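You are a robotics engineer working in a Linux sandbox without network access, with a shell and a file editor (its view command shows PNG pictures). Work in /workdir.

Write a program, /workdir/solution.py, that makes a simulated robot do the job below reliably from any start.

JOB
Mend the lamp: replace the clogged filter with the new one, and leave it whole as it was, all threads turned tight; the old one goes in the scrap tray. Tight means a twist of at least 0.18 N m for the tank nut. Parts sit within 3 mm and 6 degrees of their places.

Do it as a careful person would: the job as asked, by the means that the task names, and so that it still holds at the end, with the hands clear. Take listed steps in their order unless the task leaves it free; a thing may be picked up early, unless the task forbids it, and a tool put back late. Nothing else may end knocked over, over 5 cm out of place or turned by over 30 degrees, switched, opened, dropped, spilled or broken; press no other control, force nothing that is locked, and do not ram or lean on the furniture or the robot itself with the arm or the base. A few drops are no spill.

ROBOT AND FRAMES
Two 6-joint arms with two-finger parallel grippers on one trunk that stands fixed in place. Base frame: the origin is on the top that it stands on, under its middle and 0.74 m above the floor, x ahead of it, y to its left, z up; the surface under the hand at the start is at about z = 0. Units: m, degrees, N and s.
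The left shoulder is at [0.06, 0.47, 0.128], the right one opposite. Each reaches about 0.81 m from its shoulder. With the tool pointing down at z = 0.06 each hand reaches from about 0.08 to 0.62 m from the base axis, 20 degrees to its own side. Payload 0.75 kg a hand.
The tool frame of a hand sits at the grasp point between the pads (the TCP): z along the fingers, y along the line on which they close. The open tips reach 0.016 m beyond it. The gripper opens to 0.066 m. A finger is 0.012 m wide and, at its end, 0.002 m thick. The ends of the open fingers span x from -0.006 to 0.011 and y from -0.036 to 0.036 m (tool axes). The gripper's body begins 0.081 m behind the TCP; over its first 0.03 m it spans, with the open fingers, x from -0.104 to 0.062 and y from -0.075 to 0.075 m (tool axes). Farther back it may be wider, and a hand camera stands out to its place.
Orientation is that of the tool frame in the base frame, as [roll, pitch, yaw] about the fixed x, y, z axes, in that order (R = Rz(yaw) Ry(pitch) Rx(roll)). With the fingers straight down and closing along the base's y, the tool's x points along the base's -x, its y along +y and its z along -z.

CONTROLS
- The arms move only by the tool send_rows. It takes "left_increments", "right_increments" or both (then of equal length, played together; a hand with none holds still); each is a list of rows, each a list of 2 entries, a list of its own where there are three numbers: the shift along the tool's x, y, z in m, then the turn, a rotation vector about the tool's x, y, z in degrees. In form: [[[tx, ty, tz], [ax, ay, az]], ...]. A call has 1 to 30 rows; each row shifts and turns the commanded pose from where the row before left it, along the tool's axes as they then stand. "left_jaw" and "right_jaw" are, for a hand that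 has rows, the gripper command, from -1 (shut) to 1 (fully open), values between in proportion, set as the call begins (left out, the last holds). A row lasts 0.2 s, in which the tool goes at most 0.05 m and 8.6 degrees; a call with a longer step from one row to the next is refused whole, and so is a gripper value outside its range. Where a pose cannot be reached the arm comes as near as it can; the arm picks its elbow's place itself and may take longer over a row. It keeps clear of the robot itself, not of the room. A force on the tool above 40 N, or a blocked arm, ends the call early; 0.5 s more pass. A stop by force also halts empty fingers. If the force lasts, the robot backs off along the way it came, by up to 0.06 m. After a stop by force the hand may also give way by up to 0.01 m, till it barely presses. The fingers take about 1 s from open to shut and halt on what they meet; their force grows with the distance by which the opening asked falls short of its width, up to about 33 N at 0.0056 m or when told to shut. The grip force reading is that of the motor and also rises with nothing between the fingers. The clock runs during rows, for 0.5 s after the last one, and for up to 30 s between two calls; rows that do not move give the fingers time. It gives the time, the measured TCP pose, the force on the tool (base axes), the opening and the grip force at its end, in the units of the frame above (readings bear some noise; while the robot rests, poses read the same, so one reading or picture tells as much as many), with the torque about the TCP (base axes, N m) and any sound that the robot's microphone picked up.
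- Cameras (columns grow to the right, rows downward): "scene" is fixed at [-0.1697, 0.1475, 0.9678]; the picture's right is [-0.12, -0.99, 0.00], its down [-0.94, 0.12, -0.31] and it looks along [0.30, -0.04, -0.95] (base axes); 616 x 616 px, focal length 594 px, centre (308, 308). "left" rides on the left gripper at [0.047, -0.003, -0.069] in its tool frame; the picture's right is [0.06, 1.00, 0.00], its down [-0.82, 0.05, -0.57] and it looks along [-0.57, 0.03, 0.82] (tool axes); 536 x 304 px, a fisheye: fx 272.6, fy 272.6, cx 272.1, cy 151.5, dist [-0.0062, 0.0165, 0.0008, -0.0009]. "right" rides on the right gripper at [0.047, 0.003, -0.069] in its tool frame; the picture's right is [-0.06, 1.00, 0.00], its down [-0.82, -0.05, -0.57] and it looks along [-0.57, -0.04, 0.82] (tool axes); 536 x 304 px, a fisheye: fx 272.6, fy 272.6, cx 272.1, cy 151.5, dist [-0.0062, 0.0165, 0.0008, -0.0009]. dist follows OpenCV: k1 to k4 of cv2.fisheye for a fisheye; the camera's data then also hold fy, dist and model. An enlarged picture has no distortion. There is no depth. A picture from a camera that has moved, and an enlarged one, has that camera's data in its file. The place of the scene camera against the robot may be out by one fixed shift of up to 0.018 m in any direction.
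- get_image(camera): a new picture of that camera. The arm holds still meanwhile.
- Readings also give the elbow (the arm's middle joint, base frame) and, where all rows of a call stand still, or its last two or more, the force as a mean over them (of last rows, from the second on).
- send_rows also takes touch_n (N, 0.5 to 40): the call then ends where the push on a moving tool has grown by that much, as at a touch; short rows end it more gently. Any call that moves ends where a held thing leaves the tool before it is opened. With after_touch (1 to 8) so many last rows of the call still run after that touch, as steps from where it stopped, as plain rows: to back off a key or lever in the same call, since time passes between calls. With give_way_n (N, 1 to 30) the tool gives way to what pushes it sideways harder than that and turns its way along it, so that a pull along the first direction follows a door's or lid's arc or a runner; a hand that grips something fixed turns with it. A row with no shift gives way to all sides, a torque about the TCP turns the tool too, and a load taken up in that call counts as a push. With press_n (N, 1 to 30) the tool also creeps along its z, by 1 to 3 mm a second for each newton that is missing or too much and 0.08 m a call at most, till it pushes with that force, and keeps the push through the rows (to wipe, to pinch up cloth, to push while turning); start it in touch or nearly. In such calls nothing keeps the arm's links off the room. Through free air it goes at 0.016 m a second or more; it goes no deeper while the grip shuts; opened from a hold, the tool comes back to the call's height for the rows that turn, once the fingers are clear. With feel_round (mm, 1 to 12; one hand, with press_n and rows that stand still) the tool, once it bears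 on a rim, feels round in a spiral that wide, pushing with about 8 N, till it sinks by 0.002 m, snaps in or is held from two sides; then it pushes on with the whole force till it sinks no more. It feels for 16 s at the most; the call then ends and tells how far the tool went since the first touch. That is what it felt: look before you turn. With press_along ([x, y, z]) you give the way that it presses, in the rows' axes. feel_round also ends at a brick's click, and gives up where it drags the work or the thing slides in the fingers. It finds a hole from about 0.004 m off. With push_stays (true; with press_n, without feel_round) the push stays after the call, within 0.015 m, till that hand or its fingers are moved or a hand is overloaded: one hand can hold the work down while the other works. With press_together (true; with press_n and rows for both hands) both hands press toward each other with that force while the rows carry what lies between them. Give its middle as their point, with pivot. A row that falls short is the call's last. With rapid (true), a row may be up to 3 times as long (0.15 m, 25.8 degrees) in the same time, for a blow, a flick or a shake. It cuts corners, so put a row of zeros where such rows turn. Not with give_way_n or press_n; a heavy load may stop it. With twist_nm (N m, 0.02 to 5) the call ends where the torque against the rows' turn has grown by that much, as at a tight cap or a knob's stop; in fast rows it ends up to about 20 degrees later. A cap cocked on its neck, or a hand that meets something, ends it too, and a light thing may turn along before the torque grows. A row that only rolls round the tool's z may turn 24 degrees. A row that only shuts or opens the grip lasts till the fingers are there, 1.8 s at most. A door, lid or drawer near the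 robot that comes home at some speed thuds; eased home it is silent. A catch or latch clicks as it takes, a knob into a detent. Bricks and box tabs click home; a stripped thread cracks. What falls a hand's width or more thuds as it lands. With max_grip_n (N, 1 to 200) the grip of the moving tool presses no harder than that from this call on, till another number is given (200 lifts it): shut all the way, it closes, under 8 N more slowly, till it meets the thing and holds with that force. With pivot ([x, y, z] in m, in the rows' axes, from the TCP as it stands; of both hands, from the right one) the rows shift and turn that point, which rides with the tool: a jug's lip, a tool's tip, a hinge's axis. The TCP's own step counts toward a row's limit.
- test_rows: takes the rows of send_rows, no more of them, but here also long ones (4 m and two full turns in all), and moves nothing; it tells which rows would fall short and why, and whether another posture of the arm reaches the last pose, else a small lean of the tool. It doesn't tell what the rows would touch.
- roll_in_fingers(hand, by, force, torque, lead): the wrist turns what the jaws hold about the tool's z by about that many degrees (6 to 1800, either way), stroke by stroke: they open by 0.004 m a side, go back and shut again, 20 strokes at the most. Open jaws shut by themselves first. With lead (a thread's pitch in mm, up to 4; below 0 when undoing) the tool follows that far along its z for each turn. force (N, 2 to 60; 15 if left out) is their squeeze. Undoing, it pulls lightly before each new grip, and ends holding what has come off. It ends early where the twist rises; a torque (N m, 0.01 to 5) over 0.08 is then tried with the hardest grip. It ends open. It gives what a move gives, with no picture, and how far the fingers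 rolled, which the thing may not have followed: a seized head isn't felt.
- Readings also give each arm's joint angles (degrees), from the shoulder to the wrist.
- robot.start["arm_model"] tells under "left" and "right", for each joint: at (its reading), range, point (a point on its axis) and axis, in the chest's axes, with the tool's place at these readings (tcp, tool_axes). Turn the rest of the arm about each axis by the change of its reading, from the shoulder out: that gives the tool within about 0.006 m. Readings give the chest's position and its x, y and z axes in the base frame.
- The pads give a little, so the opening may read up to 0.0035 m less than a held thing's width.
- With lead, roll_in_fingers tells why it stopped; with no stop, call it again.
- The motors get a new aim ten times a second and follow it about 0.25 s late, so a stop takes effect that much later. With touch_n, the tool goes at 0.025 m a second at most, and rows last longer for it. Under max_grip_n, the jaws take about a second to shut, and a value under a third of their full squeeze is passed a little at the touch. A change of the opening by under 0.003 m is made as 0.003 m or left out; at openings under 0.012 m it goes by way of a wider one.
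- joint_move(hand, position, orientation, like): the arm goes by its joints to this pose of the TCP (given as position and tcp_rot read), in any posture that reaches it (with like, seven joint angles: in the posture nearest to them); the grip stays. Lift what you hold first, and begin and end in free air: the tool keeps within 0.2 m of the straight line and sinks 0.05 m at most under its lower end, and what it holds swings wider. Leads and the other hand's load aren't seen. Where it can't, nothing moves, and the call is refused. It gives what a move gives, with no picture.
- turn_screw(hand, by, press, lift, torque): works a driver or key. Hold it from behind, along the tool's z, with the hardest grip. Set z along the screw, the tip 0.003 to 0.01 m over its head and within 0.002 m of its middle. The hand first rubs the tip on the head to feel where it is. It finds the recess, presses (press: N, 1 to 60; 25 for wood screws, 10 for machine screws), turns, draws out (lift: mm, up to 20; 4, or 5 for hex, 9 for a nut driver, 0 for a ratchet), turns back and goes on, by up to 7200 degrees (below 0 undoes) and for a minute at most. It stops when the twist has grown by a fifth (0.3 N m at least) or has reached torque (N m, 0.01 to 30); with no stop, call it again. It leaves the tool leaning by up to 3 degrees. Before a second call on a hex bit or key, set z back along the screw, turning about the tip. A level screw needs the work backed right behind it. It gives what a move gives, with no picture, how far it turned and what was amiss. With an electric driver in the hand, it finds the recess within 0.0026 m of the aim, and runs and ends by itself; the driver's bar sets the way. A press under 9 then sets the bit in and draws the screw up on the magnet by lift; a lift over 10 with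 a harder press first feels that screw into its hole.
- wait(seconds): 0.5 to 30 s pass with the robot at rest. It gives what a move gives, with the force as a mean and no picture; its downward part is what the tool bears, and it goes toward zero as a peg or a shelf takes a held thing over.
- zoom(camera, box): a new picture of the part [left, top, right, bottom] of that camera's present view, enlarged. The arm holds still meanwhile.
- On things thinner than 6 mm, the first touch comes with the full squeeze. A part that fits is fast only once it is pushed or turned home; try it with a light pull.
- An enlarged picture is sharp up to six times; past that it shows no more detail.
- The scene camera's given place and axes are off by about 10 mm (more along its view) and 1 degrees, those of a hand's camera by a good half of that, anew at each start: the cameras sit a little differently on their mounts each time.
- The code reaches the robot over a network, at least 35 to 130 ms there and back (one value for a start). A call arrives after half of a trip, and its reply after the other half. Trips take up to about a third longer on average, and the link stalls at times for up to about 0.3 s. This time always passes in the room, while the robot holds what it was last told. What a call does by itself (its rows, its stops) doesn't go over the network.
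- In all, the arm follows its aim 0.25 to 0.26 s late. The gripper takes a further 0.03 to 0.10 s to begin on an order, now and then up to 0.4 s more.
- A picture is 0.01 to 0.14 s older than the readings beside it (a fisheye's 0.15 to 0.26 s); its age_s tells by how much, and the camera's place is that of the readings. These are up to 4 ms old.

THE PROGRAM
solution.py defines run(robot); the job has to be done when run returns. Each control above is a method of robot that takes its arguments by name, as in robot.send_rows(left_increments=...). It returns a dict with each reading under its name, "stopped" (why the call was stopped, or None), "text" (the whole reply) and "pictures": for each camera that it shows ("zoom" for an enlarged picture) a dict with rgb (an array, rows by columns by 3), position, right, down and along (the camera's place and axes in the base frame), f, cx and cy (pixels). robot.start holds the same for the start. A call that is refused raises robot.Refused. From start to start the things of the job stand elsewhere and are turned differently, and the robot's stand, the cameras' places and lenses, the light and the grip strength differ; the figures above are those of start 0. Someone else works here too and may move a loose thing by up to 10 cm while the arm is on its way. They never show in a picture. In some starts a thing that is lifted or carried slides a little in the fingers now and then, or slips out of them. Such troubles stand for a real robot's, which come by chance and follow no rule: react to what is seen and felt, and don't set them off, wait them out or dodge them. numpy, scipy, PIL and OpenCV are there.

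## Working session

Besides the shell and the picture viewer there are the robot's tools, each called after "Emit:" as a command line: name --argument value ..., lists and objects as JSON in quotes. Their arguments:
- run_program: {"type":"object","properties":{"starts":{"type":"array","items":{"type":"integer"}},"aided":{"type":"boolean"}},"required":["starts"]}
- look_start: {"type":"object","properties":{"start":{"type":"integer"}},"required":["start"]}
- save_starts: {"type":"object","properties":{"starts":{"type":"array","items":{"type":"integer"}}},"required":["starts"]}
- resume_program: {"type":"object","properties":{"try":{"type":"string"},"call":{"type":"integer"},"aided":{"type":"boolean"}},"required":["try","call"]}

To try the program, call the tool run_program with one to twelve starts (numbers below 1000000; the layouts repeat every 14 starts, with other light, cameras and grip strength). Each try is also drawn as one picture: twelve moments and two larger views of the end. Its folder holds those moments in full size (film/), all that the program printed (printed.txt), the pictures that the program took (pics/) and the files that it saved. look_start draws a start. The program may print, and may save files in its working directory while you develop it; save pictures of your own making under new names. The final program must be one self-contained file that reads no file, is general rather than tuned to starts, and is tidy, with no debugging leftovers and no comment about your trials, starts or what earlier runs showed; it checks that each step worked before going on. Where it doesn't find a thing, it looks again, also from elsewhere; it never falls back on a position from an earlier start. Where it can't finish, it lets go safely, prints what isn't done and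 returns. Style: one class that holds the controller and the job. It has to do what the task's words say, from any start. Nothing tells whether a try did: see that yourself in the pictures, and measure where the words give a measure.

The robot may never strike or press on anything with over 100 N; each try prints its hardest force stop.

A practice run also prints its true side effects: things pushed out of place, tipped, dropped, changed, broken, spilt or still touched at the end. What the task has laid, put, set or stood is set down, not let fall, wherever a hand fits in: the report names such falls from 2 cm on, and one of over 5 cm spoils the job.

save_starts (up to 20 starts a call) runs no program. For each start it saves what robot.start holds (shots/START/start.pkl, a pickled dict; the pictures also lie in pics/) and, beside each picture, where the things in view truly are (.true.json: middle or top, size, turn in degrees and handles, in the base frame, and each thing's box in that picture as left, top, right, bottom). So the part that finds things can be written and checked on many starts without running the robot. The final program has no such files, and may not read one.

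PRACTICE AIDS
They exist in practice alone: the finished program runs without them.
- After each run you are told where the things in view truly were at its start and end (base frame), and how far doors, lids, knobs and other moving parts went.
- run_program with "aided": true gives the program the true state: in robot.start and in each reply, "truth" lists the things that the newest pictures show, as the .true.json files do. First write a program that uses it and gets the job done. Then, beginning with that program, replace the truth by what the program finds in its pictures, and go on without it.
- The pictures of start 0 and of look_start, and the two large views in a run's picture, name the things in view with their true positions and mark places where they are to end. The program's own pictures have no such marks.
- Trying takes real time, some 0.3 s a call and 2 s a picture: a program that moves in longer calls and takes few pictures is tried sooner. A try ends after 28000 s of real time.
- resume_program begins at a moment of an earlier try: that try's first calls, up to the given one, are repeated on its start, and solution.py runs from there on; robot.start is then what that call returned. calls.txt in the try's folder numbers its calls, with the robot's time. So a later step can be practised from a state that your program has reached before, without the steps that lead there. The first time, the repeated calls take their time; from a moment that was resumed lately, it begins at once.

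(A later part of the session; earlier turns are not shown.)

```bash
cd /workdir && cat src/a_head.py src/g_steps.py
```

```text
"""Mend the carbide lamp: take it apart, swap its filter and put it together again.

Every part is a solid of revolution whose outline is fitted to enlarged pictures.  The arms are
soft, so each fine move is steered by what the hand cameras see: the working hand's own camera
gives the part's place between the fingers, and the other hand watches the rod from the side.
"""
from contextlib import suppress
from types import SimpleNamespace

import cv2
import numpy as np
from scipy.spatial.transform import Rotation

UP = np.array([0.0, 0.0, 1.0])
SIDE = {"left": 1, "right": -1}
OTHER = {"left": "right", "right": "left"}
JOINTS = [0, 1, 3, 4, 5, 6]
FULL_OPENING = 0.066
TABLE = (-0.12, 0.48, -0.42, 0.42)  # the stretch that is searched: x from, x to, y from, y to
CELL = 0.002
BOARD_TOP = 0.010
BOARD_AREA = 0.02  # a red patch that is larger than this is a board
TRAY_SIZE = np.array([0.13, 0.10])
TRAY_FLOOR = 0.004
TRAY_RIM = 0.022
CLEAR = 0.145  # fingertips and what they carry cross the table above this height

# Poses of the left hand for looking round (position, yaw, pitch); the right one mirrors them.
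LOOKOUTS = {
    "middle": ((0.12, 0.25, 0.24), 90, 18),
    "board": ((0.05, 0.22, 0.24), 180, -25),
    "ahead": ((0.14, 0.22, 0.24), 180, 15),
    "below": ((0.12, 0.24, 0.24), 180, -5),
    "beside": ((0.12, 0.27, 0.24), 90, -20),
}


def profile(*corners):
    """Rows of radius, height and whether that rim shows as an edge; given in mm."""
    return np.array([(c[0] / 1000, c[1] / 1000, len(c) == 2) for c in corners], float)


POT = profile((41, 0), (41, 2.8), (35, 7), (35, 16, 0), (35.8, 17.4), (35, 18.9), (35, 30, 0),
              (35.8, 31.5), (35, 33), (35, 40), (32.5, 40), (32.5, 46.5), (31, 48), (4, 48),
              (4, 126.8, 0), (2.8, 128))
TANK = profile((36, 0), (36, 8), (35.5, 9), (35.5, 33), (36.1, 34), (35.5, 35), (35.5, 50),
               (32.9, 55), (15, 60), (15, 77), (14, 78), (4.5, 78))
NUT = profile((13.2, 0), (14, 0.8), (14, 13.2), (13.2, 14), (5.2, 14))
CUP = profile((22.5, 0), (22.5, 15), (21.5, 16.6), (4.5, 16.6))
FILTER = profile((17.8, 0), (19, 1.1), (19, 20.9), (17.8, 22), (5.7, 22))
ROD_TOP = POT[-1, 1]
REFLECTOR = profile((8.6, 0, 0), (19.3, 5.25, 0), (25.1, 10.5))
REFLECTOR_AT = (0.036, 0.0311)  # out from the tank's axis, and above its base


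def part(shape, colour, seat, spread, width, tips, force, entry):
    """seat: height of its base on the lamp; spread: radius of the room it takes; width and force:
    of the grip; tips and entry: how far above its base the fingertips end and its bore begins."""
    return SimpleNamespace(shape=shape, height=shape[-1, 1], colour=colour, seat=seat, spread=spread,
                           width=width, tips=tips, force=force, entry=entry)


PARTS = {
    "nut": part(NUT, "copper", 0.118, 0.014, 0.028, 0.0055, 200, 0.0),
    "tank": part(TANK, "brass", 0.040, 0.052, 0.030, 0.064, 200, 0.033),
    "cup": part(CUP, "steel", 0.056, 0.023, 0.045, 0.004, 12, 0.014),
    "old filter": part(FILTER, "dark", 0.048, 0.019, 0.038, 0.007, 5, 0.0),
    "new filter": part(FILTER, "white", 0.048, 0.019, 0.038, 0.007, 5, 0.0),
}
REVERSIBLE = ("nut", "old filter", "new filter")  # these are the same either way up

# The silhouette of a finger in the tool frame, from its inner face outward: the outer edge,
# the end and the inner edge.
FINGER = np.array([(13.2, 12.4, -8.8), (8.05, 1.47, 16.2), (8.05, 0.12, 16.2), (-1.67, 0.0, 16.0),
                   (-14.8, 3.8, -19.0)]) / 1000
TIP = 0.016

# Points on the outside of a hand, in the tool frame: fingers, their links, camera and body.
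HULL = np.array([(x, y, z) for xs, half, z in (((-0.006, 0.011), 0.038, TIP), ((-0.018, 0.018), 0.055, -0.03),
                                               ((0.035, 0.07), 0.02, -0.06),
                                               ((-0.104, -0.05, 0, 0.062), 0.075, -0.081))
                 for x in xs for y in np.linspace(-half, half, 5)])
TRUNK_RADIUS = 0.03
SHOULDER_RADIUS = 0.075
FRONT = 0.29  # the hands stay behind this x where they have the choice

STROKE = (120, 240)  # the yaws between which a hand turns the nut
THREAD = 0.008  # the nut comes free this far above its seat
SNUG = 0.08  # the twist (N m) that tells that the nut has met the tank
TIGHT = 0.24  # the least twist that is accepted, with a margin for the reading's noise
SLANT = 38  # how far (degrees) a hand can lean with its fingertips near the table
ATTEMPTS = 6


class Setback(Exception):
    """A step went wrong in a way that another attempt may mend."""


    # ---- the steps

    def gets_to(self, hand, name, point):
        """Whether the hand can hold a part upright over this point, low and high."""
        bodies = [solid(PARTS[name].shape, np.r_[point[:2], height]) for height in (CLEAR + 0.005, 0.04)]
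        return all(self.reaches(hand, *self.grip_pose(name, body, 180)) for body in bodies)

    def whereabouts(self, name):
        """Where a part is, for each hand."""
        return dict.fromkeys(SIDE, middle_of(self.loose[name])) if name in self.loose else self.stand

    def choose_hand(self, name, goals):
        """The hand that is nearer to a part, unless only the other one gets to its goal.  On the
        lamp, the filters are the left hand's and the other parts the right one's."""
        leftward = "filter" in name if name in self.on_rod else middle_of(self.loose[name])[1] > 0
        first = "left" if leftward else "right"
        if self.gets_to(first, name, goals[first]) or not self.gets_to(OTHER[first], name, goals[OTHER[first]]):
            return first
        return OTHER[first]

    def fetch(self, hand, name):
        """Get a part squarely into this hand.  One that is out of its reach is passed on by the
        other hand, and one that lies or is hemmed in is first stood in the open."""
        for _ in range(4):
            if name in self.loose:
                self.find_part(hand, name)
            places = self.whereabouts(name)
            taker = hand if self.gets_to(hand, name, places[hand]) else self.choose_hand(name, places)
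            if taker != hand:
                self.carry(taker, name, self.shared_spot(taker, name))
            elif name in self.loose and self.is_awkward(hand, name):
                self.carry(hand, name, self.free_spot(hand, name))
            else:
                self.take(hand, name)
                return
        raise Setback(f"the {name} cannot be got hold of")

    def is_awkward(self, hand, name):
        body, _, slant = self.best_grip(hand, name)
        return lies(body) or slant != 0

    def take(self, hand, name):
        if name in self.on_rod:
            self.take_off(hand, name)
            return
        if name == "tank" and name in self.as_found and not lies(self.loose[name]):
            self.turned[name] = self.measure_heading(hand, self.loose[name]) - self.as_found[name].heading
        self.pick_up(hand, name, self.best_grip(hand, name))

    def carry(self, hand, name, spot):
        """Take a part and stand it on this spot."""
        self.spots[hand, name] = spot
        if name in self.loose:
            self.find_part(hand, name)
        self.take(hand, name)
        self.set_down(hand, spot)

    def put_aside(self, name):
        hand = self.choose_hand(name, self.whereabouts(name))
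        if name in self.loose:
            body = self.find_part(hand, name)
            if angle(body.axis, UP) < 8 and np.linalg.norm(body.base - self.stand[hand]) > 0.15:
                return
            hand = self.choose_hand(name, self.whereabouts(name))
        self.carry(hand, name, self.free_spot(hand, name))

    def scrap(self, name):
        tray = self.find_tray()
        hand = self.choose_hand(name, dict.fromkeys(SIDE, tray.middle))
        self.spots[hand, name] = tray.middle
        self.fetch(hand, name)
        tray = self.measure_tray(hand, tray)
        self.set_down(hand, tray.middle, np.degrees(np.arctan2(tray.long[1], tray.long[0])) % 180 + 90)
        tray = self.measure_tray(hand, tray)
        offset = middle_of(self.loose[name]) - tray.middle
        if np.any(np.abs([offset @ tray.long, offset @ np.cross(UP, tray.long)]) > TRAY_SIZE / 2 - 0.02):
            raise Setback(f"the {name} is not in the tray")

    def put_back(self, name):
        hand = self.choose_hand(name, self.stand)
        self.fetch(hand, name)
        wish = 180 if name == "new filter" else self.held[hand].yaw - wrap(self.turned[name])
        self.put_on(hand, self.lamp_yaw(hand, name, wish))
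        self.let_go[name] = hand, self.in_hand(hand)
        self.release(hand)
        self.rise_clear(hand)
        self.settle(name)
        if self.on_rod.get(name) != PARTS[name].seat:
            raise Setback(f"the {name} does not sit on the lamp")

    def adjust(self, hand, name, shift, turn):
        """Lift the tank, or by its tight nut the whole lamp, a little, turn and shift it, and set it down."""
        watcher, turn = OTHER[hand], np.clip(turn, -50, 50)
        self.start_watch(watcher, self.bearings(watcher)[-1])
        body = self.rest if name == "nut" else solid(TANK, along(self.rest, PARTS[name].seat), self.rest.axis)
        goal, beyond = body.base + shift, body.shape[-1, 1] + 0.005
        self.grasp(hand, name, self.reach_for(hand, name, self.seated(name), self.lamp_yaw(hand, name) - turn / 2))
        (position, axes), pivot, spin = self.pose(hand), self.in_hand(hand).base, rot(UP * np.radians(turn))
        self.move(hand, position + 0.006 * UP, axes, 0.003)
        self.move(hand, pivot + spin @ (position - pivot) + 0.006 * UP, spin @ axes)
        for attempt in range(14):
            body = locate(self.look_at(watcher, [body], 0.02), body, (0.005, 0.005, 2))
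            if body.score < 0.25:
                raise Setback("the lamp is not to be seen from the side")
            error, (position, axes) = goal - body.base, self.pose(hand)
            lifted = error[2] < -0.0008
            self.note("adjust", hand, None, [], body.score, error * 1000, np.degrees(body.axis - self.rest.axis)[:2])
            if np.linalg.norm(error[:2]) > (0.0006 if lifted else 0.001) and attempt < 11:
                step, righting = error + 0.004 * UP, swing(body.axis, self.rest.axis)
                base = position + beyond * axes[:, 2]
                self.nudge(hand, base + step + righting @ (position - base), righting @ axes, 0.0025, beyond)
                body = moved(body, body.base + step, self.rest.axis)
            elif lifted:
                self.sink(hand, 0.001 - error[2])
            else:
                break
        self.release(hand)
        self.rise_clear(hand)

    def align(self, name):
        """Bring the tank, or by its nut the whole lamp, to where it was before that part came off."""
        for _ in range(4):
            found = self.as_found.get(name)
            if found:
                self.find_lamp(found.hand)
            if name not in self.as_found:
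                return
            shift = (found.base - self.stand[found.hand]) * (name == "nut")
            turn = wrap(found.heading - self.measure_heading(found.hand, self.seated("tank")))
            self.note("align", found.hand, None, [], shift * 1000, turn)
            if np.linalg.norm(shift) < 0.0015 and abs(turn) < 2.5:
                return
            self.adjust(found.hand, name, shift, turn)
        if np.linalg.norm(shift) > 0.01 or abs(turn) > 5:
            raise Setback("the lamp does not stay as it is put")

    def screw_on(self, name):
        hand = self.choose_hand(name, self.stand)
        if name in self.on_rod:
            self.find_lamp(hand)
            nut = self.reach_for(hand, name, self.seated(name), STROKE[1])
        else:
            self.fetch(hand, name)
            self.put_on(hand, STROKE[1])
            nut, self.on_rod[name] = self.in_hand(hand), self.misfit[2]
            self.place_lamp(hand, solid(stack(self.on_rod), along(nut, -self.misfit[2])))
        if self.nut_gap() > 0.0005:
            nut = self.run_down(hand, nut)
        for _ in range(8):
            if self.tighten(hand, nut):
                self.release(hand)
                self.rise_clear(hand)
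                return
            nut = self.regrip(hand, nut, STROKE[1])
        raise Setback("the nut is not tight yet")

    def clear_hands(self):
        """Take both hands away, the upper one first, and set down what they carry.  A part that
        has not come off the rod is lowered again and left there."""
        for hand in sorted(SIDE, key=lambda side: -self.pose(side)[0][2]):
            load, position = self.held[hand], self.pose(hand)[0]
            self.command[hand] = self.joints(hand)
            if load and load.name in self.on_rod:
                if position[2] > load.taken_at + 0.002:
                    self.glide(hand, np.r_[position[:2], load.taken_at], None, 0.003, touch_n=8)
                self.release(hand)
            if not self.held[hand]:
                self.set_jaw(hand, FULL_OPENING)
            self.rise_clear(hand)
            self.withdraw(hand)
        for hand, load in self.held.items():
            if load:
                spot = self.spots.pop((hand, load.name), None)
                self.set_down(hand, self.free_spot(hand, load.name) if spot is None else spot)
                self.withdraw(hand)

    def recover(self):
        """After a setback: free the hands, and find the lamp and what has slipped from them."""
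        self.clear_hands()
        if self.lamp:
            self.find_lamp("left" if self.lamp.base[1] > 0 else "right")
        for name in list(self.let_go):
            self.settle(name)

    def persist(self, step, *arguments):
        """Try a step until it has worked; returns whether it has."""
        for attempt in range(ATTEMPTS):
            try:
                if attempt and step != self.clear_hands:
                    self.recover()
                step(*arguments)
                return True
            except (Setback, ValueError, self.robot.Refused) as setback:
                print(f"Setback: {setback}.")
        return False

    def mend(self):
        steps = [("find the lamp", self.survey),
                 ("find the new filter", self.find_part, "left", "new filter"),
                 ("take the nut off", self.put_aside, "nut"),
                 ("take the tank off", self.put_aside, "tank"),
                 ("take the cup off", self.put_aside, "cup"),
                 ("lay the clogged filter in the scrap tray", self.scrap, "old filter"),
                 ("put the new filter on", self.put_back, "new filter"),
                 ("put the cup back", self.put_back, "cup"),
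                 ("put the tank back", self.put_back, "tank"),
                 ("turn the tank as it was", self.align, "tank"),
                 ("screw the nut on tight", self.screw_on, "nut"),
                 ("stand the lamp as it was", self.align, "nut")]
        while steps and self.persist(*steps[0][1:]):
            self.note("done", "left", None, [], steps[0][0])
            steps.pop(0)
        self.persist(self.clear_hands)
        print("Not done: " + "; ".join(step[0] for step in steps) + "." if steps else "The lamp is mended.")
```

```bash
cd /workdir && cat src/e_job.py
```

```text
    # ---- finding things

    def go_lookout(self, hand, name):
        position, yaw, pitch = LOOKOUTS[name]
        self.travel(hand, np.array(position) * [1, SIDE[hand], 1], pointing_down(yaw * SIDE[hand], pitch))

    def withdraw(self, hand):
        """Take the hand out of the other one's way."""
        position, axes = self.pose(hand)
        if position[1] * SIDE[hand] < 0.2 or position[2] < 0.2:
            self.go_lookout(hand, "below")

    def plausible(self, body):
        """Whether a thing can be there: on the table, and not in the robot's stand or behind the front."""
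        middle = middle_of(body)
        feet = [(np.zeros(3), 0.06)] + [(chain.points[0], SHOULDER_RADIUS + 0.02) for chain in self.chain.values()]
        return (abs(lowest(body)) < 0.05 and (middle[0] < FRONT + 0.02 or middle[1] > 0.08)
                and all(np.linalg.norm((middle - foot)[:2]) > radius for foot, radius in feet))

    def recognise(self, hand, name, guess, spread):
        """The lamp or a loose part as the hand's camera sees it near the guess, or None.  The
        colour has to agree, unless the thing clearly stands there."""
        view = self.look_at(hand, [guess], 2 * spread[0] + 0.006)
        if name in PARTS:
            body = locate_loose(view, guess, spread)
        else:
            body = locate(view, guess, (*spread, 4))
            body = max(body, locate(view, moved(guess, body.base), (*spread, 4)), key=lambda found: found.score)
        self.note("recognise", hand, view, [body], name, colour_share(view, body, self.colour(name)))
        fits = body.score > (0.35 if name in ("lamp", "tank") else 0.42) and self.plausible(body)
        clearly = body.score > 0.6 and not lies(body)
        return body if fits and (clearly or colour_share(view, body, self.colour(name)) > 0.3) else None

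    def colour(self, name):
        return PARTS[name].colour if name in PARTS else "brass"

    def scan(self, hand, name):
        """What looks like the lamp or a loose part in all that the hand's camera shows, the best first."""
        shape = PARTS[name].shape if name in PARTS else stack(self.on_rod)
        taken = [middle_of(body) for other, body in self.loose.items() if other != name]
        attitudes = [[(0, 0)]]
        if name in PARTS:
            taken.append(self.stand[hand])
            attitudes.append([(90, heading) for heading in range(0, 360 if name == "tank" else 180, 20)])
        view, found = self.snap(hand), []
        for group in attitudes:
            templates = [resting(shape, np.zeros(3), *attitude) for attitude in group]
            for guess in sweep(view, templates, self.colour(name), 4, self.plausible):
                if all(np.linalg.norm((middle_of(guess) - place)[:2]) > 0.03 for place in taken):
                    body = self.recognise(hand, name, guess, (0.006, 0.015))
                    if body and body.score > 0.5 and not lies(body):
                        return [body]
                    found += [body] if body else []
        return sorted(found, key=lambda body: -body.score)

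    def search(self, first_hand, name):
        """Yield the sightings of a thing from one lookout after the other, each with the hand that saw it."""
        for lookout in sorted(LOOKOUTS, key=lambda other: other != ("board" if name in PARTS else "middle")):
            for hand in (first_hand, OTHER[first_hand]):
                self.withdraw(OTHER[hand])
                self.go_lookout(hand, lookout)
                for body in self.scan(hand, name):
                    yield body, hand

    def get_ready(self, hand):
        """Rise clear of the table's things, and calibrate the hand's camera."""
        position, axes = self.pose(hand)
        for height in (0.31, 0.295, 0.28):
            if position[2] < height and self.path(hand, np.r_[position[:2], height], axes):
                self.move(hand, np.r_[position[:2], height])
                break
        self.move(hand, (0.16, 0.24 * SIDE[hand], 0.29), pointing_down(180))
        for lookout in ("below", "ahead", "middle", "board"):
            self.go_lookout(hand, lookout)
            if self.calibrate(hand) > 0.7:
                return
        raise Setback(f"the {hand} camera does not show its fingers clearly")

    def level(self, hand, lamp):
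        """Learn the tool's true attitude from the standing lamp; returns where that then stands."""
        position = self.pose(hand)[0]
        turn = swing(lamp.axis, UP)
        self.lean[hand] = self.lean[hand] + self.arm_plane(hand, position).T @ rotvec(turn)
        return position + turn @ (lamp.base - position)

    def place_lamp(self, hand, lamp):
        """Note where a hand has seen the lamp.  The arms read places differently, so each keeps its own."""
        shift = (lamp.base - self.stand[hand]) * [1, 1, 0]
        self.lamp, self.stand = lamp, {side: base + shift for side, base in self.stand.items()}

    def hover(self, hand, point):
        """Bring the hand over a point, or as near to it as the arm reaches."""
        axes, home = pointing_down(180), (0.14, 0.2 * SIDE[hand])
        for place in np.linspace(point[:2] - (0.012, 0), home, 24):
            position = np.r_[place, CLEAR + 0.035]
            if self.reaches(hand, position, axes) and self.clearance(hand, position, axes) > -0.04:
                break
        self.travel(hand, position, axes)

    def see_lamp(self, hand):
        """The lamp as the hand's camera shows it near its known place, or None.  A part that has
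        left the fingers may or may not be on it."""
        for heights in [self.on_rod] + [{**self.on_rod, name: PARTS[name].seat} for name in self.let_go]:
            lamp = self.recognise(hand, "lamp", solid(stack(heights), self.stand[hand]), (0.012, 0.008))
            if lamp:
                return lamp
        return None

    def find_lamp(self, hand):
        """Bring the hand over the lamp, wherever that stands now, and measure it."""
        known, sightings = self.stand[hand], self.search(hand, "lamp")
        while True:
            self.withdraw(OTHER[hand])
            self.hover(hand, self.stand[hand])
            lamp = self.see_lamp(hand)
            if lamp:
                self.place_lamp(hand, lamp)
                if np.linalg.norm(self.stand[hand] - known) > 0.025:
                    self.as_found.clear()  # someone has given the lamp a new place
                return lamp
            self.place_lamp(hand, self.next_lamp(sightings)[0])

    def next_lamp(self, sightings):
        for sighting in sightings:
            return sighting
        raise Setback("the lamp is not to be seen")

    def guesses(self, hand, name):
        """Yield where a loose part may be: at its known place, in sight from there, or elsewhere."""
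        if name in self.loose:
            yield self.loose[name]
            yield from self.scan(hand, name)
        for body, _ in self.search(hand, name):
            yield body

    def inspect(self, hand, name, guess):
        self.withdraw(OTHER[hand])
        self.hover(hand, middle_of(guess))
        body = self.recognise(hand, name, guess, (0.01, 0.008))
        return body if body and -0.012 < lowest(body) - self.stand[hand][2] < 0.025 else None

    def find_part(self, hand, name):
        """Bring the hand over a loose part, wherever that is now, and measure it.  Many things look
        a little like a lying part, so a faint one counts only where nothing better is found."""
        best = None
        for guess in self.guesses(hand, name):
            body = self.inspect(hand, name, guess)
            if body and (not lies(body) or body.score > 0.58):
                break
            if body and (not best or body.score > best.score):
                best = body
        else:
            body = best and self.inspect(hand, name, best)
        if not body:
            raise Setback(f"the {name} is not to be seen")
        rims = [rim_of(patch) for patch in patches(self.snap(hand), "red", self.stand[hand][2] + BOARD_TOP)]
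        self.rims = [rim for rim in rims if inset(rim, middle_of(body)) < 0 or cv2.contourArea(rim) < BOARD_AREA]
        self.loose[name] = body
        return body

    def survey(self):
        for hand in SIDE:
            self.get_ready(hand)
        for hand in SIDE:
            lamp, seer = self.next_lamp(self.search(hand, "lamp"))
            self.stand[hand] = self.level(seer, lamp)
        self.stand = {hand: self.level(hand, self.find_lamp(hand)) for hand in SIDE}

    # ---- taking hold

    def seated(self, name):
        """Where a part sits on the lamp."""
        return solid(PARTS[name].shape, along(self.lamp, self.on_rod.get(name, PARTS[name].seat)), self.lamp.axis)

    def track(self, hand, name, body):
        """Measure again, from close by, a part that was just seen."""
        if name not in self.on_rod:
            found = locate_loose(self.look_at(hand, [body], 0.008), body, (0.003, 0.004))
            return found if found.score > 0.45 else self.recognise(hand, name, body, (0.009, 0.008)) or found
        nut = name == "nut"
        lamp = solid(stack(self.on_rod, "nut"), self.lamp.base, self.lamp.axis)
        view = self.look_at(hand, [lamp, body], 0.006)
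        rise = (body.base - self.lamp.base) @ self.lamp.axis
        lamp = relocate(view, lamp, (0.003, 0.003, 1.5), [body] * nut)
        guess = moved(body, along(lamp, rise), lamp.axis)
        body = fit(view, guess, (0.001, 0.001, 0.3), reaches=(8, 5, 3, 2, 2))
        if body.score < 0.4:
            body = max(body, locate(view, guess, (0.002, 0.002, 0.5)), key=lambda found: found.score)
        self.note("track", hand, view, [lamp, body])
        if lamp.score > 0.3:
            self.place_lamp(hand, lamp)
            if nut and body.score > 0.3:
                self.on_rod[name] = (body.base - lamp.base) @ lamp.axis
        return body

    def grip_pose(self, name, body, yaw, slant=0.0, above=0.0):
        """The tool pose that takes a part.  The nut has to be on the axis that the wrist rolls
        about, and a lying part is taken from the side of its top, so that it can be stood up."""
        if lies(body):
            heading = np.degrees(np.arctan2(body.axis[1], body.axis[0]))
            facing = abs(wrap(heading - yaw)) < 90
            axes = pointing_down(heading, SLANT) if facing else pointing_down(heading + 180, -SLANT)
            return along(body, PARTS[name].height - 0.008) - axes[:, 2] * (TIP - 0.006 + above), axes
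        axes = swing(UP, body.axis) @ pointing_down(yaw, slant)
        tips = along(body, PARTS[name].tips + 0.008 * np.sin(np.radians(abs(slant))))
        return tips - axes @ (0 if name == "nut" else 0.002, 0, TIP + above), axes

    def home_in(self, hand, name, body, yaw, slant=0.0, above=0.0):
        """Steer the open hand by its camera until it stands as asked; returns the part."""
        tolerance = 0.003 if above else 0.0008 if name in self.on_rod else 0.0012
        play = max(tolerance, 0.0018)
        for _ in range(7):
            before, body = body, self.track(hand, name, body)
            if before.axis @ body.axis < 0 and name in REVERSIBLE:
                body = flipped(body)
            if body.score < 0.3 or angle(before.axis, body.axis) > 35:
                raise Setback(f"the {name} is not where it was")
            goal = self.grip_pose(name, body, yaw, slant, above)
            self.note("miss", hand, None, [], (goal[0] - self.pose(hand)[0]) * 1000, self.miss(hand, *goal)[2])
            if np.all(np.array(self.miss(hand, *goal)) < (tolerance, play, 1000 * play)):
                break
            if self.state[f"{hand}_force"][2] > 20 and self.pose(hand)[0][2] > goal[0][2] + 0.003:
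                raise Setback(f"something is in the way at the {name}")
            self.nudge(hand, *goal, play)
        if max(self.miss(hand, *goal)[:2]) > 0.003 + tolerance:
            raise Setback(f"the {hand} hand does not get to the {name}")
        return body

    def reach_for(self, hand, name, body, yaw, slant=0.0):
        """Bring the open fingers round a part; returns the part as it is then seen."""
        piece = PARTS[name]
        self.set_jaw(hand, min(piece.width + 0.018, FULL_OPENING))
        above = 0.010 + (piece.width / 2 if lies(body) else piece.height - piece.tips)
        self.travel(hand, *self.grip_pose(name, body, yaw, slant, above + 0.003))
        body = self.home_in(hand, name, body, yaw, slant, above)
        self.move(hand, *self.grip_pose(name, body, yaw, slant, 0.001), stride=0.012)
        return self.home_in(hand, name, body, yaw, slant)
```

```bash
cd /workdir && cat runs/051_start176/printed.txt | tail -20; grep -n "align\|adjust\|done\|Setback" runs/051_start176/log.txt | cut -c1-220 | tail -80
```

```text
Setback: the new filter is not where it was.
Setback: the lamp does not stay as it is put.
The lamp is mended.
278:Setback: the new filter is not where it was.
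463:861 align r p [172.4  18.4 193.4] F [ 1.1  3.6 -4.2] Tz 0.04 w 46.4 g 0 [0. 0. 0.] 179.77 2.82 times; it has
473:883 adjust r p [196.3  17.4 121.2] F [-1.4 -7.3 -1.4] Tz -0.04 w 29.4 g 32 0.53 [ 0.4 -1.2 -2.9] [ 0.7 -1.1] 3.64 times; it has
474:886 adjust r p [196.4  17.  121.3] F [ -4.6 -16.4  -7.6] Tz 0.00 w 29.4 g 33 0.53 [ 0.4 -0.4 -3. ] [ 0.7 -0.9] 3.66 times; it has
475:889 adjust r p [197.1  17.3 119.5] F [0.2 3.2 4.5] Tz -0.02 w 29.4 g 33 0.54 [-0.1 -0.5 -1.2] [ 0.6 -0.7] 3.66 times; it has
476:892 adjust r p [197.   17.7 118.1] F [0.9 2.7 4.5] Tz 0.01 w 29.4 g 33 0.53 [-0.1 -0.8  0.1] [ 0.6 -0.7] 3.65 times; it has
479:902 align r p [175.1  17.  190.9] F [ 1.   2.5 -5.5] Tz 0.01 w 46.6 g 0 [-0.  0.  0.] 128.6 2.82 times; it has
487:921 adjust r p [195.5  19.8 126.6] F [-0.7 -2.3 -9.2] Tz -0.03 w 29.3 g 33 0.63 [ 0.5 -2.1 -7.3] [ 0.5 -0.6] 3.64 times; it has
488:924 adjust r p [195.8  19.3 123.9] F [ 2.7  7.9 -5.7] Tz 0.00 w 29.3 g 33 0.64 [-0.1 -1.1 -4.5] [ 0.2 -0.4] 3.65 times; it has
489:927 adjust r p [195.6  18.  124. ] F [ 0.9  6.3 -7.3] Tz 0.07 w 29.3 g 33 0.64 [ 0.6 -0.4 -4.6] [ 0.4 -0.7] 3.65 times; it has
490:930 adjust r p [195.5  17.9 124. ] F [ 3.  14.6 -3.3] Tz 0.01 w 29.3 g 33 0.64 [ 0.7 -0.2 -4.6] [ 0.4 -0.7] 3.65 times; it has
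491:933 adjust r p [195.5  17.9 124. ] F [ 2.3 14.2 -2.5] Tz -0.02 w 29.3 g 33 0.64 [ 0.7 -0.2 -4.6] [ 0.4 -0.7] 3.65 times; it has
492:936 adjust r p [195.5  17.8 124. ] F [ 1.4 11.6 -5.2] Tz -0.01 w 29.3 g 33 0.64 [ 0.7 -0.1 -4.6] [ 0.4 -0.7] 3.65 times; it has
493:939 adjust r p [195.5  17.7 124. ] F [ 1.7 11.7 -5.3] Tz -0.04 w 29.3 g 33 0.64 [ 0.9  0.1 -4.7] [ 0.4 -0.6] 3.65 times; it has
494:942 adjust r p [195.4  17.8 123.8] F [ 0.6 10.6 -3.9] Tz -0.02 w 29.3 g 33 0.64 [ 0.5  0.2 -4.7] [ 0.2 -0.6] 3.65 times; it has
495:945 adjust r p [195.4  18.2 119.6] F [-3.3 -7.3  1.8] Tz -0.03 w 29.3 g 33 0.65 [ 0.4  0.1 -0.3] [ 0.  -0.4] 3.65 times; it has
498:955 align r p [174.5  14.9 189.7] F [ 3.  10.1 -0.7] Tz 0.02 w 46.2 g 0 [0. 0. 0.] 77.46 2.82 times; it has
504:971 adjust r p [195.1  18.8 124.9] F [-0.5  0.2 -8.8] Tz -0.04 w 29.1 g 33 0.61 [-0.3 -0.6 -5.2] [ 0. -0.] 3.64 times; it has
505:974 adjust r p [195.1  18.8 124.9] F [ 3.6 10.8 -4.1] Tz 0.00 w 29.1 g 33 0.62 [-0.3 -0.6 -5.2] [ 0.1 -0. ] 3.66 times; it has
506:977 adjust r p [195.1  18.8 124.9] F [ 3.6 11.8 -3.3] Tz -0.02 w 29.1 g 33 0.62 [-0.3 -0.6 -5.2] [ 0. -0.] 3.66 times; it has
507:980 adjust r p [195.1  18.8 124.9] F [ 2.4  6.9 -5.6] Tz -0.03 w 29.1 g 33 0.63 [-0.3 -0.6 -5.2] [ 0. -0.] 3.66 times; it has
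508:983 adjust r p [195.2  18.9 125.8] F [ 4.4 15.8 -2.6] Tz -0.06 w 29.1 g 34 0.62 [-0.4 -0.7 -6. ] [ 0.  -0.1] 3.66 times; it has
509:986 adjust r p [194.5  18.2 126. ] F [ 0.6  1.8 -8.7] Tz -0.01 w 29.1 g 33 0.61 [ 0.4  0.1 -6.5] [ 0.2 -0.1] 3.66 times; it has
510:989 adjust r p [194.4  18.2 120.1] F [1.1 1.7 3.2] Tz 0.03 w 29.1 g 33 0.64 [ 1.1 -0.1 -0.5] [ 0.5 -0.3] 3.67 times; it has
511:992 adjust r p [194.3  17.8 120.1] F [ -3.7 -14.4  -6.7] Tz 0.04 w 29.1 g 32 0.62 [ 1.2  0.2 -0.6] [ 0.5 -0.4] 3.66 times; it has
512:995 adjust r p [194.2  18.  121.6] F [ -5.3 -15.5  -6.4] Tz 0.01 w 29.1 g 33 0.62 [ 1.4  0.7 -2. ] [ 0.6 -0. ] 3.66 times; it has
513:998 adjust r p [194.2  18.1 121.8] F [ -4.  -14.1  -4.8] Tz 0.00 w 29.1 g 33 0.62 [ 0.7  0.7 -2.2] [0.2 0.1] 3.66 times; it has
514:1001 adjust r p [194.7  19.2 122.3] F [ -6.8 -20.5  -5.7] Tz -0.03 w 29.1 g 33 0.61 [ 0.3 -0.3 -2.5] [0.2 0.1] 3.66 times; it has
515:1004 adjust r p [195.   19.7 119.9] F [ -4.7 -10.5   4.8] Tz -0.08 w 29.1 g 33 0.63 [ 0.1 -0.8 -0.4] [0.2 0.2] 3.65 times; it has
518:1014 align r p [173.8  15.9 189.4] F [-0.2 -0.2 -7.1] Tz 0.07 w 46.1 g 0 [0. 0. 0.] 27.21 2.82 times; it has
526:1033 adjust r p [194.1  17.8 127.4] F [ 1.1  0.3 -8. ] Tz 0.02 w 29.3 g 33 0.6 [ 0.6 -0.7 -7. ] [ 0.1 -0.7] 3.64 times; it has
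527:1036 adjust r p [194.8  17.8 126.1] F [ 3.6 11.5 -2.2] Tz -0.03 w 29.3 g 33 0.6 [-0.3 -0.8 -5.5] [-0.1 -0.8] 3.66 times; it has
528:1039 adjust r p [194.5  16.5 124.5] F [ 1.9  8.2 -5.6] Tz -0.01 w 29.3 g 33 0.6 [ 0.6  0.1 -4.3] [ 0.1 -1.2] 3.66 times; it has
529:1042 adjust r p [194.2  17.6 123.4] F [ -4.4 -15.   -5.3] Tz 0.00 w 29.3 g 33 0.61 [ 0.6 -0.2 -3. ] [ 0.1 -0.7] 3.66 times; it has
530:1045 adjust r p [194.2  17.6 123.4] F [ -2.7 -16.3  -4.4] Tz 0.01 w 29.3 g 33 0.61 [ 0.6 -0.1 -3. ] [ 0.1 -0.7] 3.66 times; it has
531:1048 adjust r p [194.4  17.3 120.5] F [-2.2 -8.9 -0.8] Tz 0.03 w 29.3 g 33 0.61 [ 0.7 -0.2 -0.3] [ 0.2 -0.6] 3.65 times; it has
532:Setback: the lamp does not stay as it is put.
537:1065 align r p [172.6  13.8 191.8] F [ 1.   0.1 -6.9] Tz 0.04 w 65.9 g 0 [0. 0. 0.] -1.77 2.82 times; it has
705:1431 align r p [170.9   9.  192.2] F [ 0.  -0.5 -6.9] Tz 0.01 w 44.5 g 0 [ 3.1 12.7  0. ] 4.13 2.83 times; it has
713:1450 adjust r p [193.3   6.2 142.9] F [ -3.2  -8.5 -15.2] Tz -0.02 w 26.9 g 33 0.56 [ 4.3 13.2 -2.6] [ 0.2 -0.2] 2.49 times; it has
714:1453 adjust r p [196.3  20.9 144.1] F [ -7.2 -19.9  -6.7] Tz -0.05 w 26.9 g 33 0.52 [ 3.5 12.4 -4.3] [1.3 5.8] 2.33 times; it has
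715:1456 adjust r p [195.9  21.1 144.2] F [ 2.1 15.7  0.4] Tz 0.06 w 27.0 g 33 0.52 [ 2.7 12.1 -4.7] [0.9 6.3] 2.33 times; it has
716:1459 adjust r p [198.   17.6 143.4] F [ 2.8 10.9 -4.5] Tz 0.03 w 27.0 g 33 0.55 [ 2.  12.1 -4. ] [0.6 5.5] 2.33 times; it has
717:1462 adjust r p [199.2  18.5 141.3] F [ 2.8 17.5  1.6] Tz -0.05 w 26.7 g 33 0.57 [-5.  -3.  -0.1] [-0.7 -0.5] 2.33 times; it has
718:1465 adjust r p [198.5  15.8 142.3] F [ 0.   0.7 -9.5] Tz -0.02 w 26.6 g 33 0.56 [-3.8 -3.3 -1. ] [-0.5 -1.9] 2.33 times; it has
719:1468 adjust r p [197.   11.4 143.6] F [ -1.3  -7.4 -14.9] Tz 0.00 w 26.2 g 32 0.58 [-3.4  1.6 -1.8] [-1.1 -1.9] 2.33 times; it has
720:1471 adjust r p [197.2  16.3 142.1] F [ -3.7 -16.  -10. ] Tz -0.03 w 26.2 g 33 0.58 [-2.8  2.5 -0.4] [-1.   0.3] 2.33 times; it has
721:1474 adjust r p [195.2  18.5 142.2] F [-1.4 -7.3 -7.9] Tz 0.04 w 26.2 g 33 0.58 [ 1.2  0.9 -0.4] [-0.2  0.5] 2.33 times; it has
722:1477 adjust r p [196.   18.2 144.4] F [ -1.8  -9.5 -10.4] Tz 0.05 w 26.2 g 33 0.55 [ 0.2  1.  -2.6] [-0.2  0.6] 2.33 times; it has
723:1480 adjust r p [197.   20.2 146.1] F [-1.7 -8.  -9.1] Tz 0.04 w 26.2 g 33 0.57 [-1.4 -2.3 -4.2] [-0.4 -0.1] 2.33 times; it has
724:1483 adjust r p [195.4  19.5 145.7] F [-1.4 -7.  -8.3] Tz 0.01 w 26.2 g 33 0.56 [ 0.9 -1.4 -4. ] [-0.1  0. ] 2.33 times; it has
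725:1486 adjust r p [195.8  19.  141.9] F [ -3.  -14.7  -5.2] Tz 0.03 w 26.2 g 33 0.58 [ 0.8  0.8 -0.3] [-0.   0.6] 2.33 times; it has
728:1496 align r p [173.3  20.4 190.3] F [ -3.6 -18.6  -7.6] Tz 0.06 w 44.2 g 0 [0.9 1.2 0. ] -9.35 2.83 times; it has
746:1530 adjust r p [196.4  19.  143.7] F [ -1.4  -8.  -14.1] Tz 0.02 w 26.2 g 33 0.57 [-0.1  0.2 -3.7] [-0.1 -1.1] 2.48 times; it has
747:1533 adjust r p [196.8  20.9 139.9] F [ -5.7 -19.1  -5.5] Tz 0.00 w 26.2 g 33 0.56 [0.3 0.6 0.3] [ 0.  -0.2] 2.46 times; it has
750:1543 align r p [173.2  20.7 189.4] F [ 0.3 -0.4 -6.9] Tz 0.05 w 44.3 g 0 [0.8 0.5 0. ] -1.39 2.78 times; it has
```

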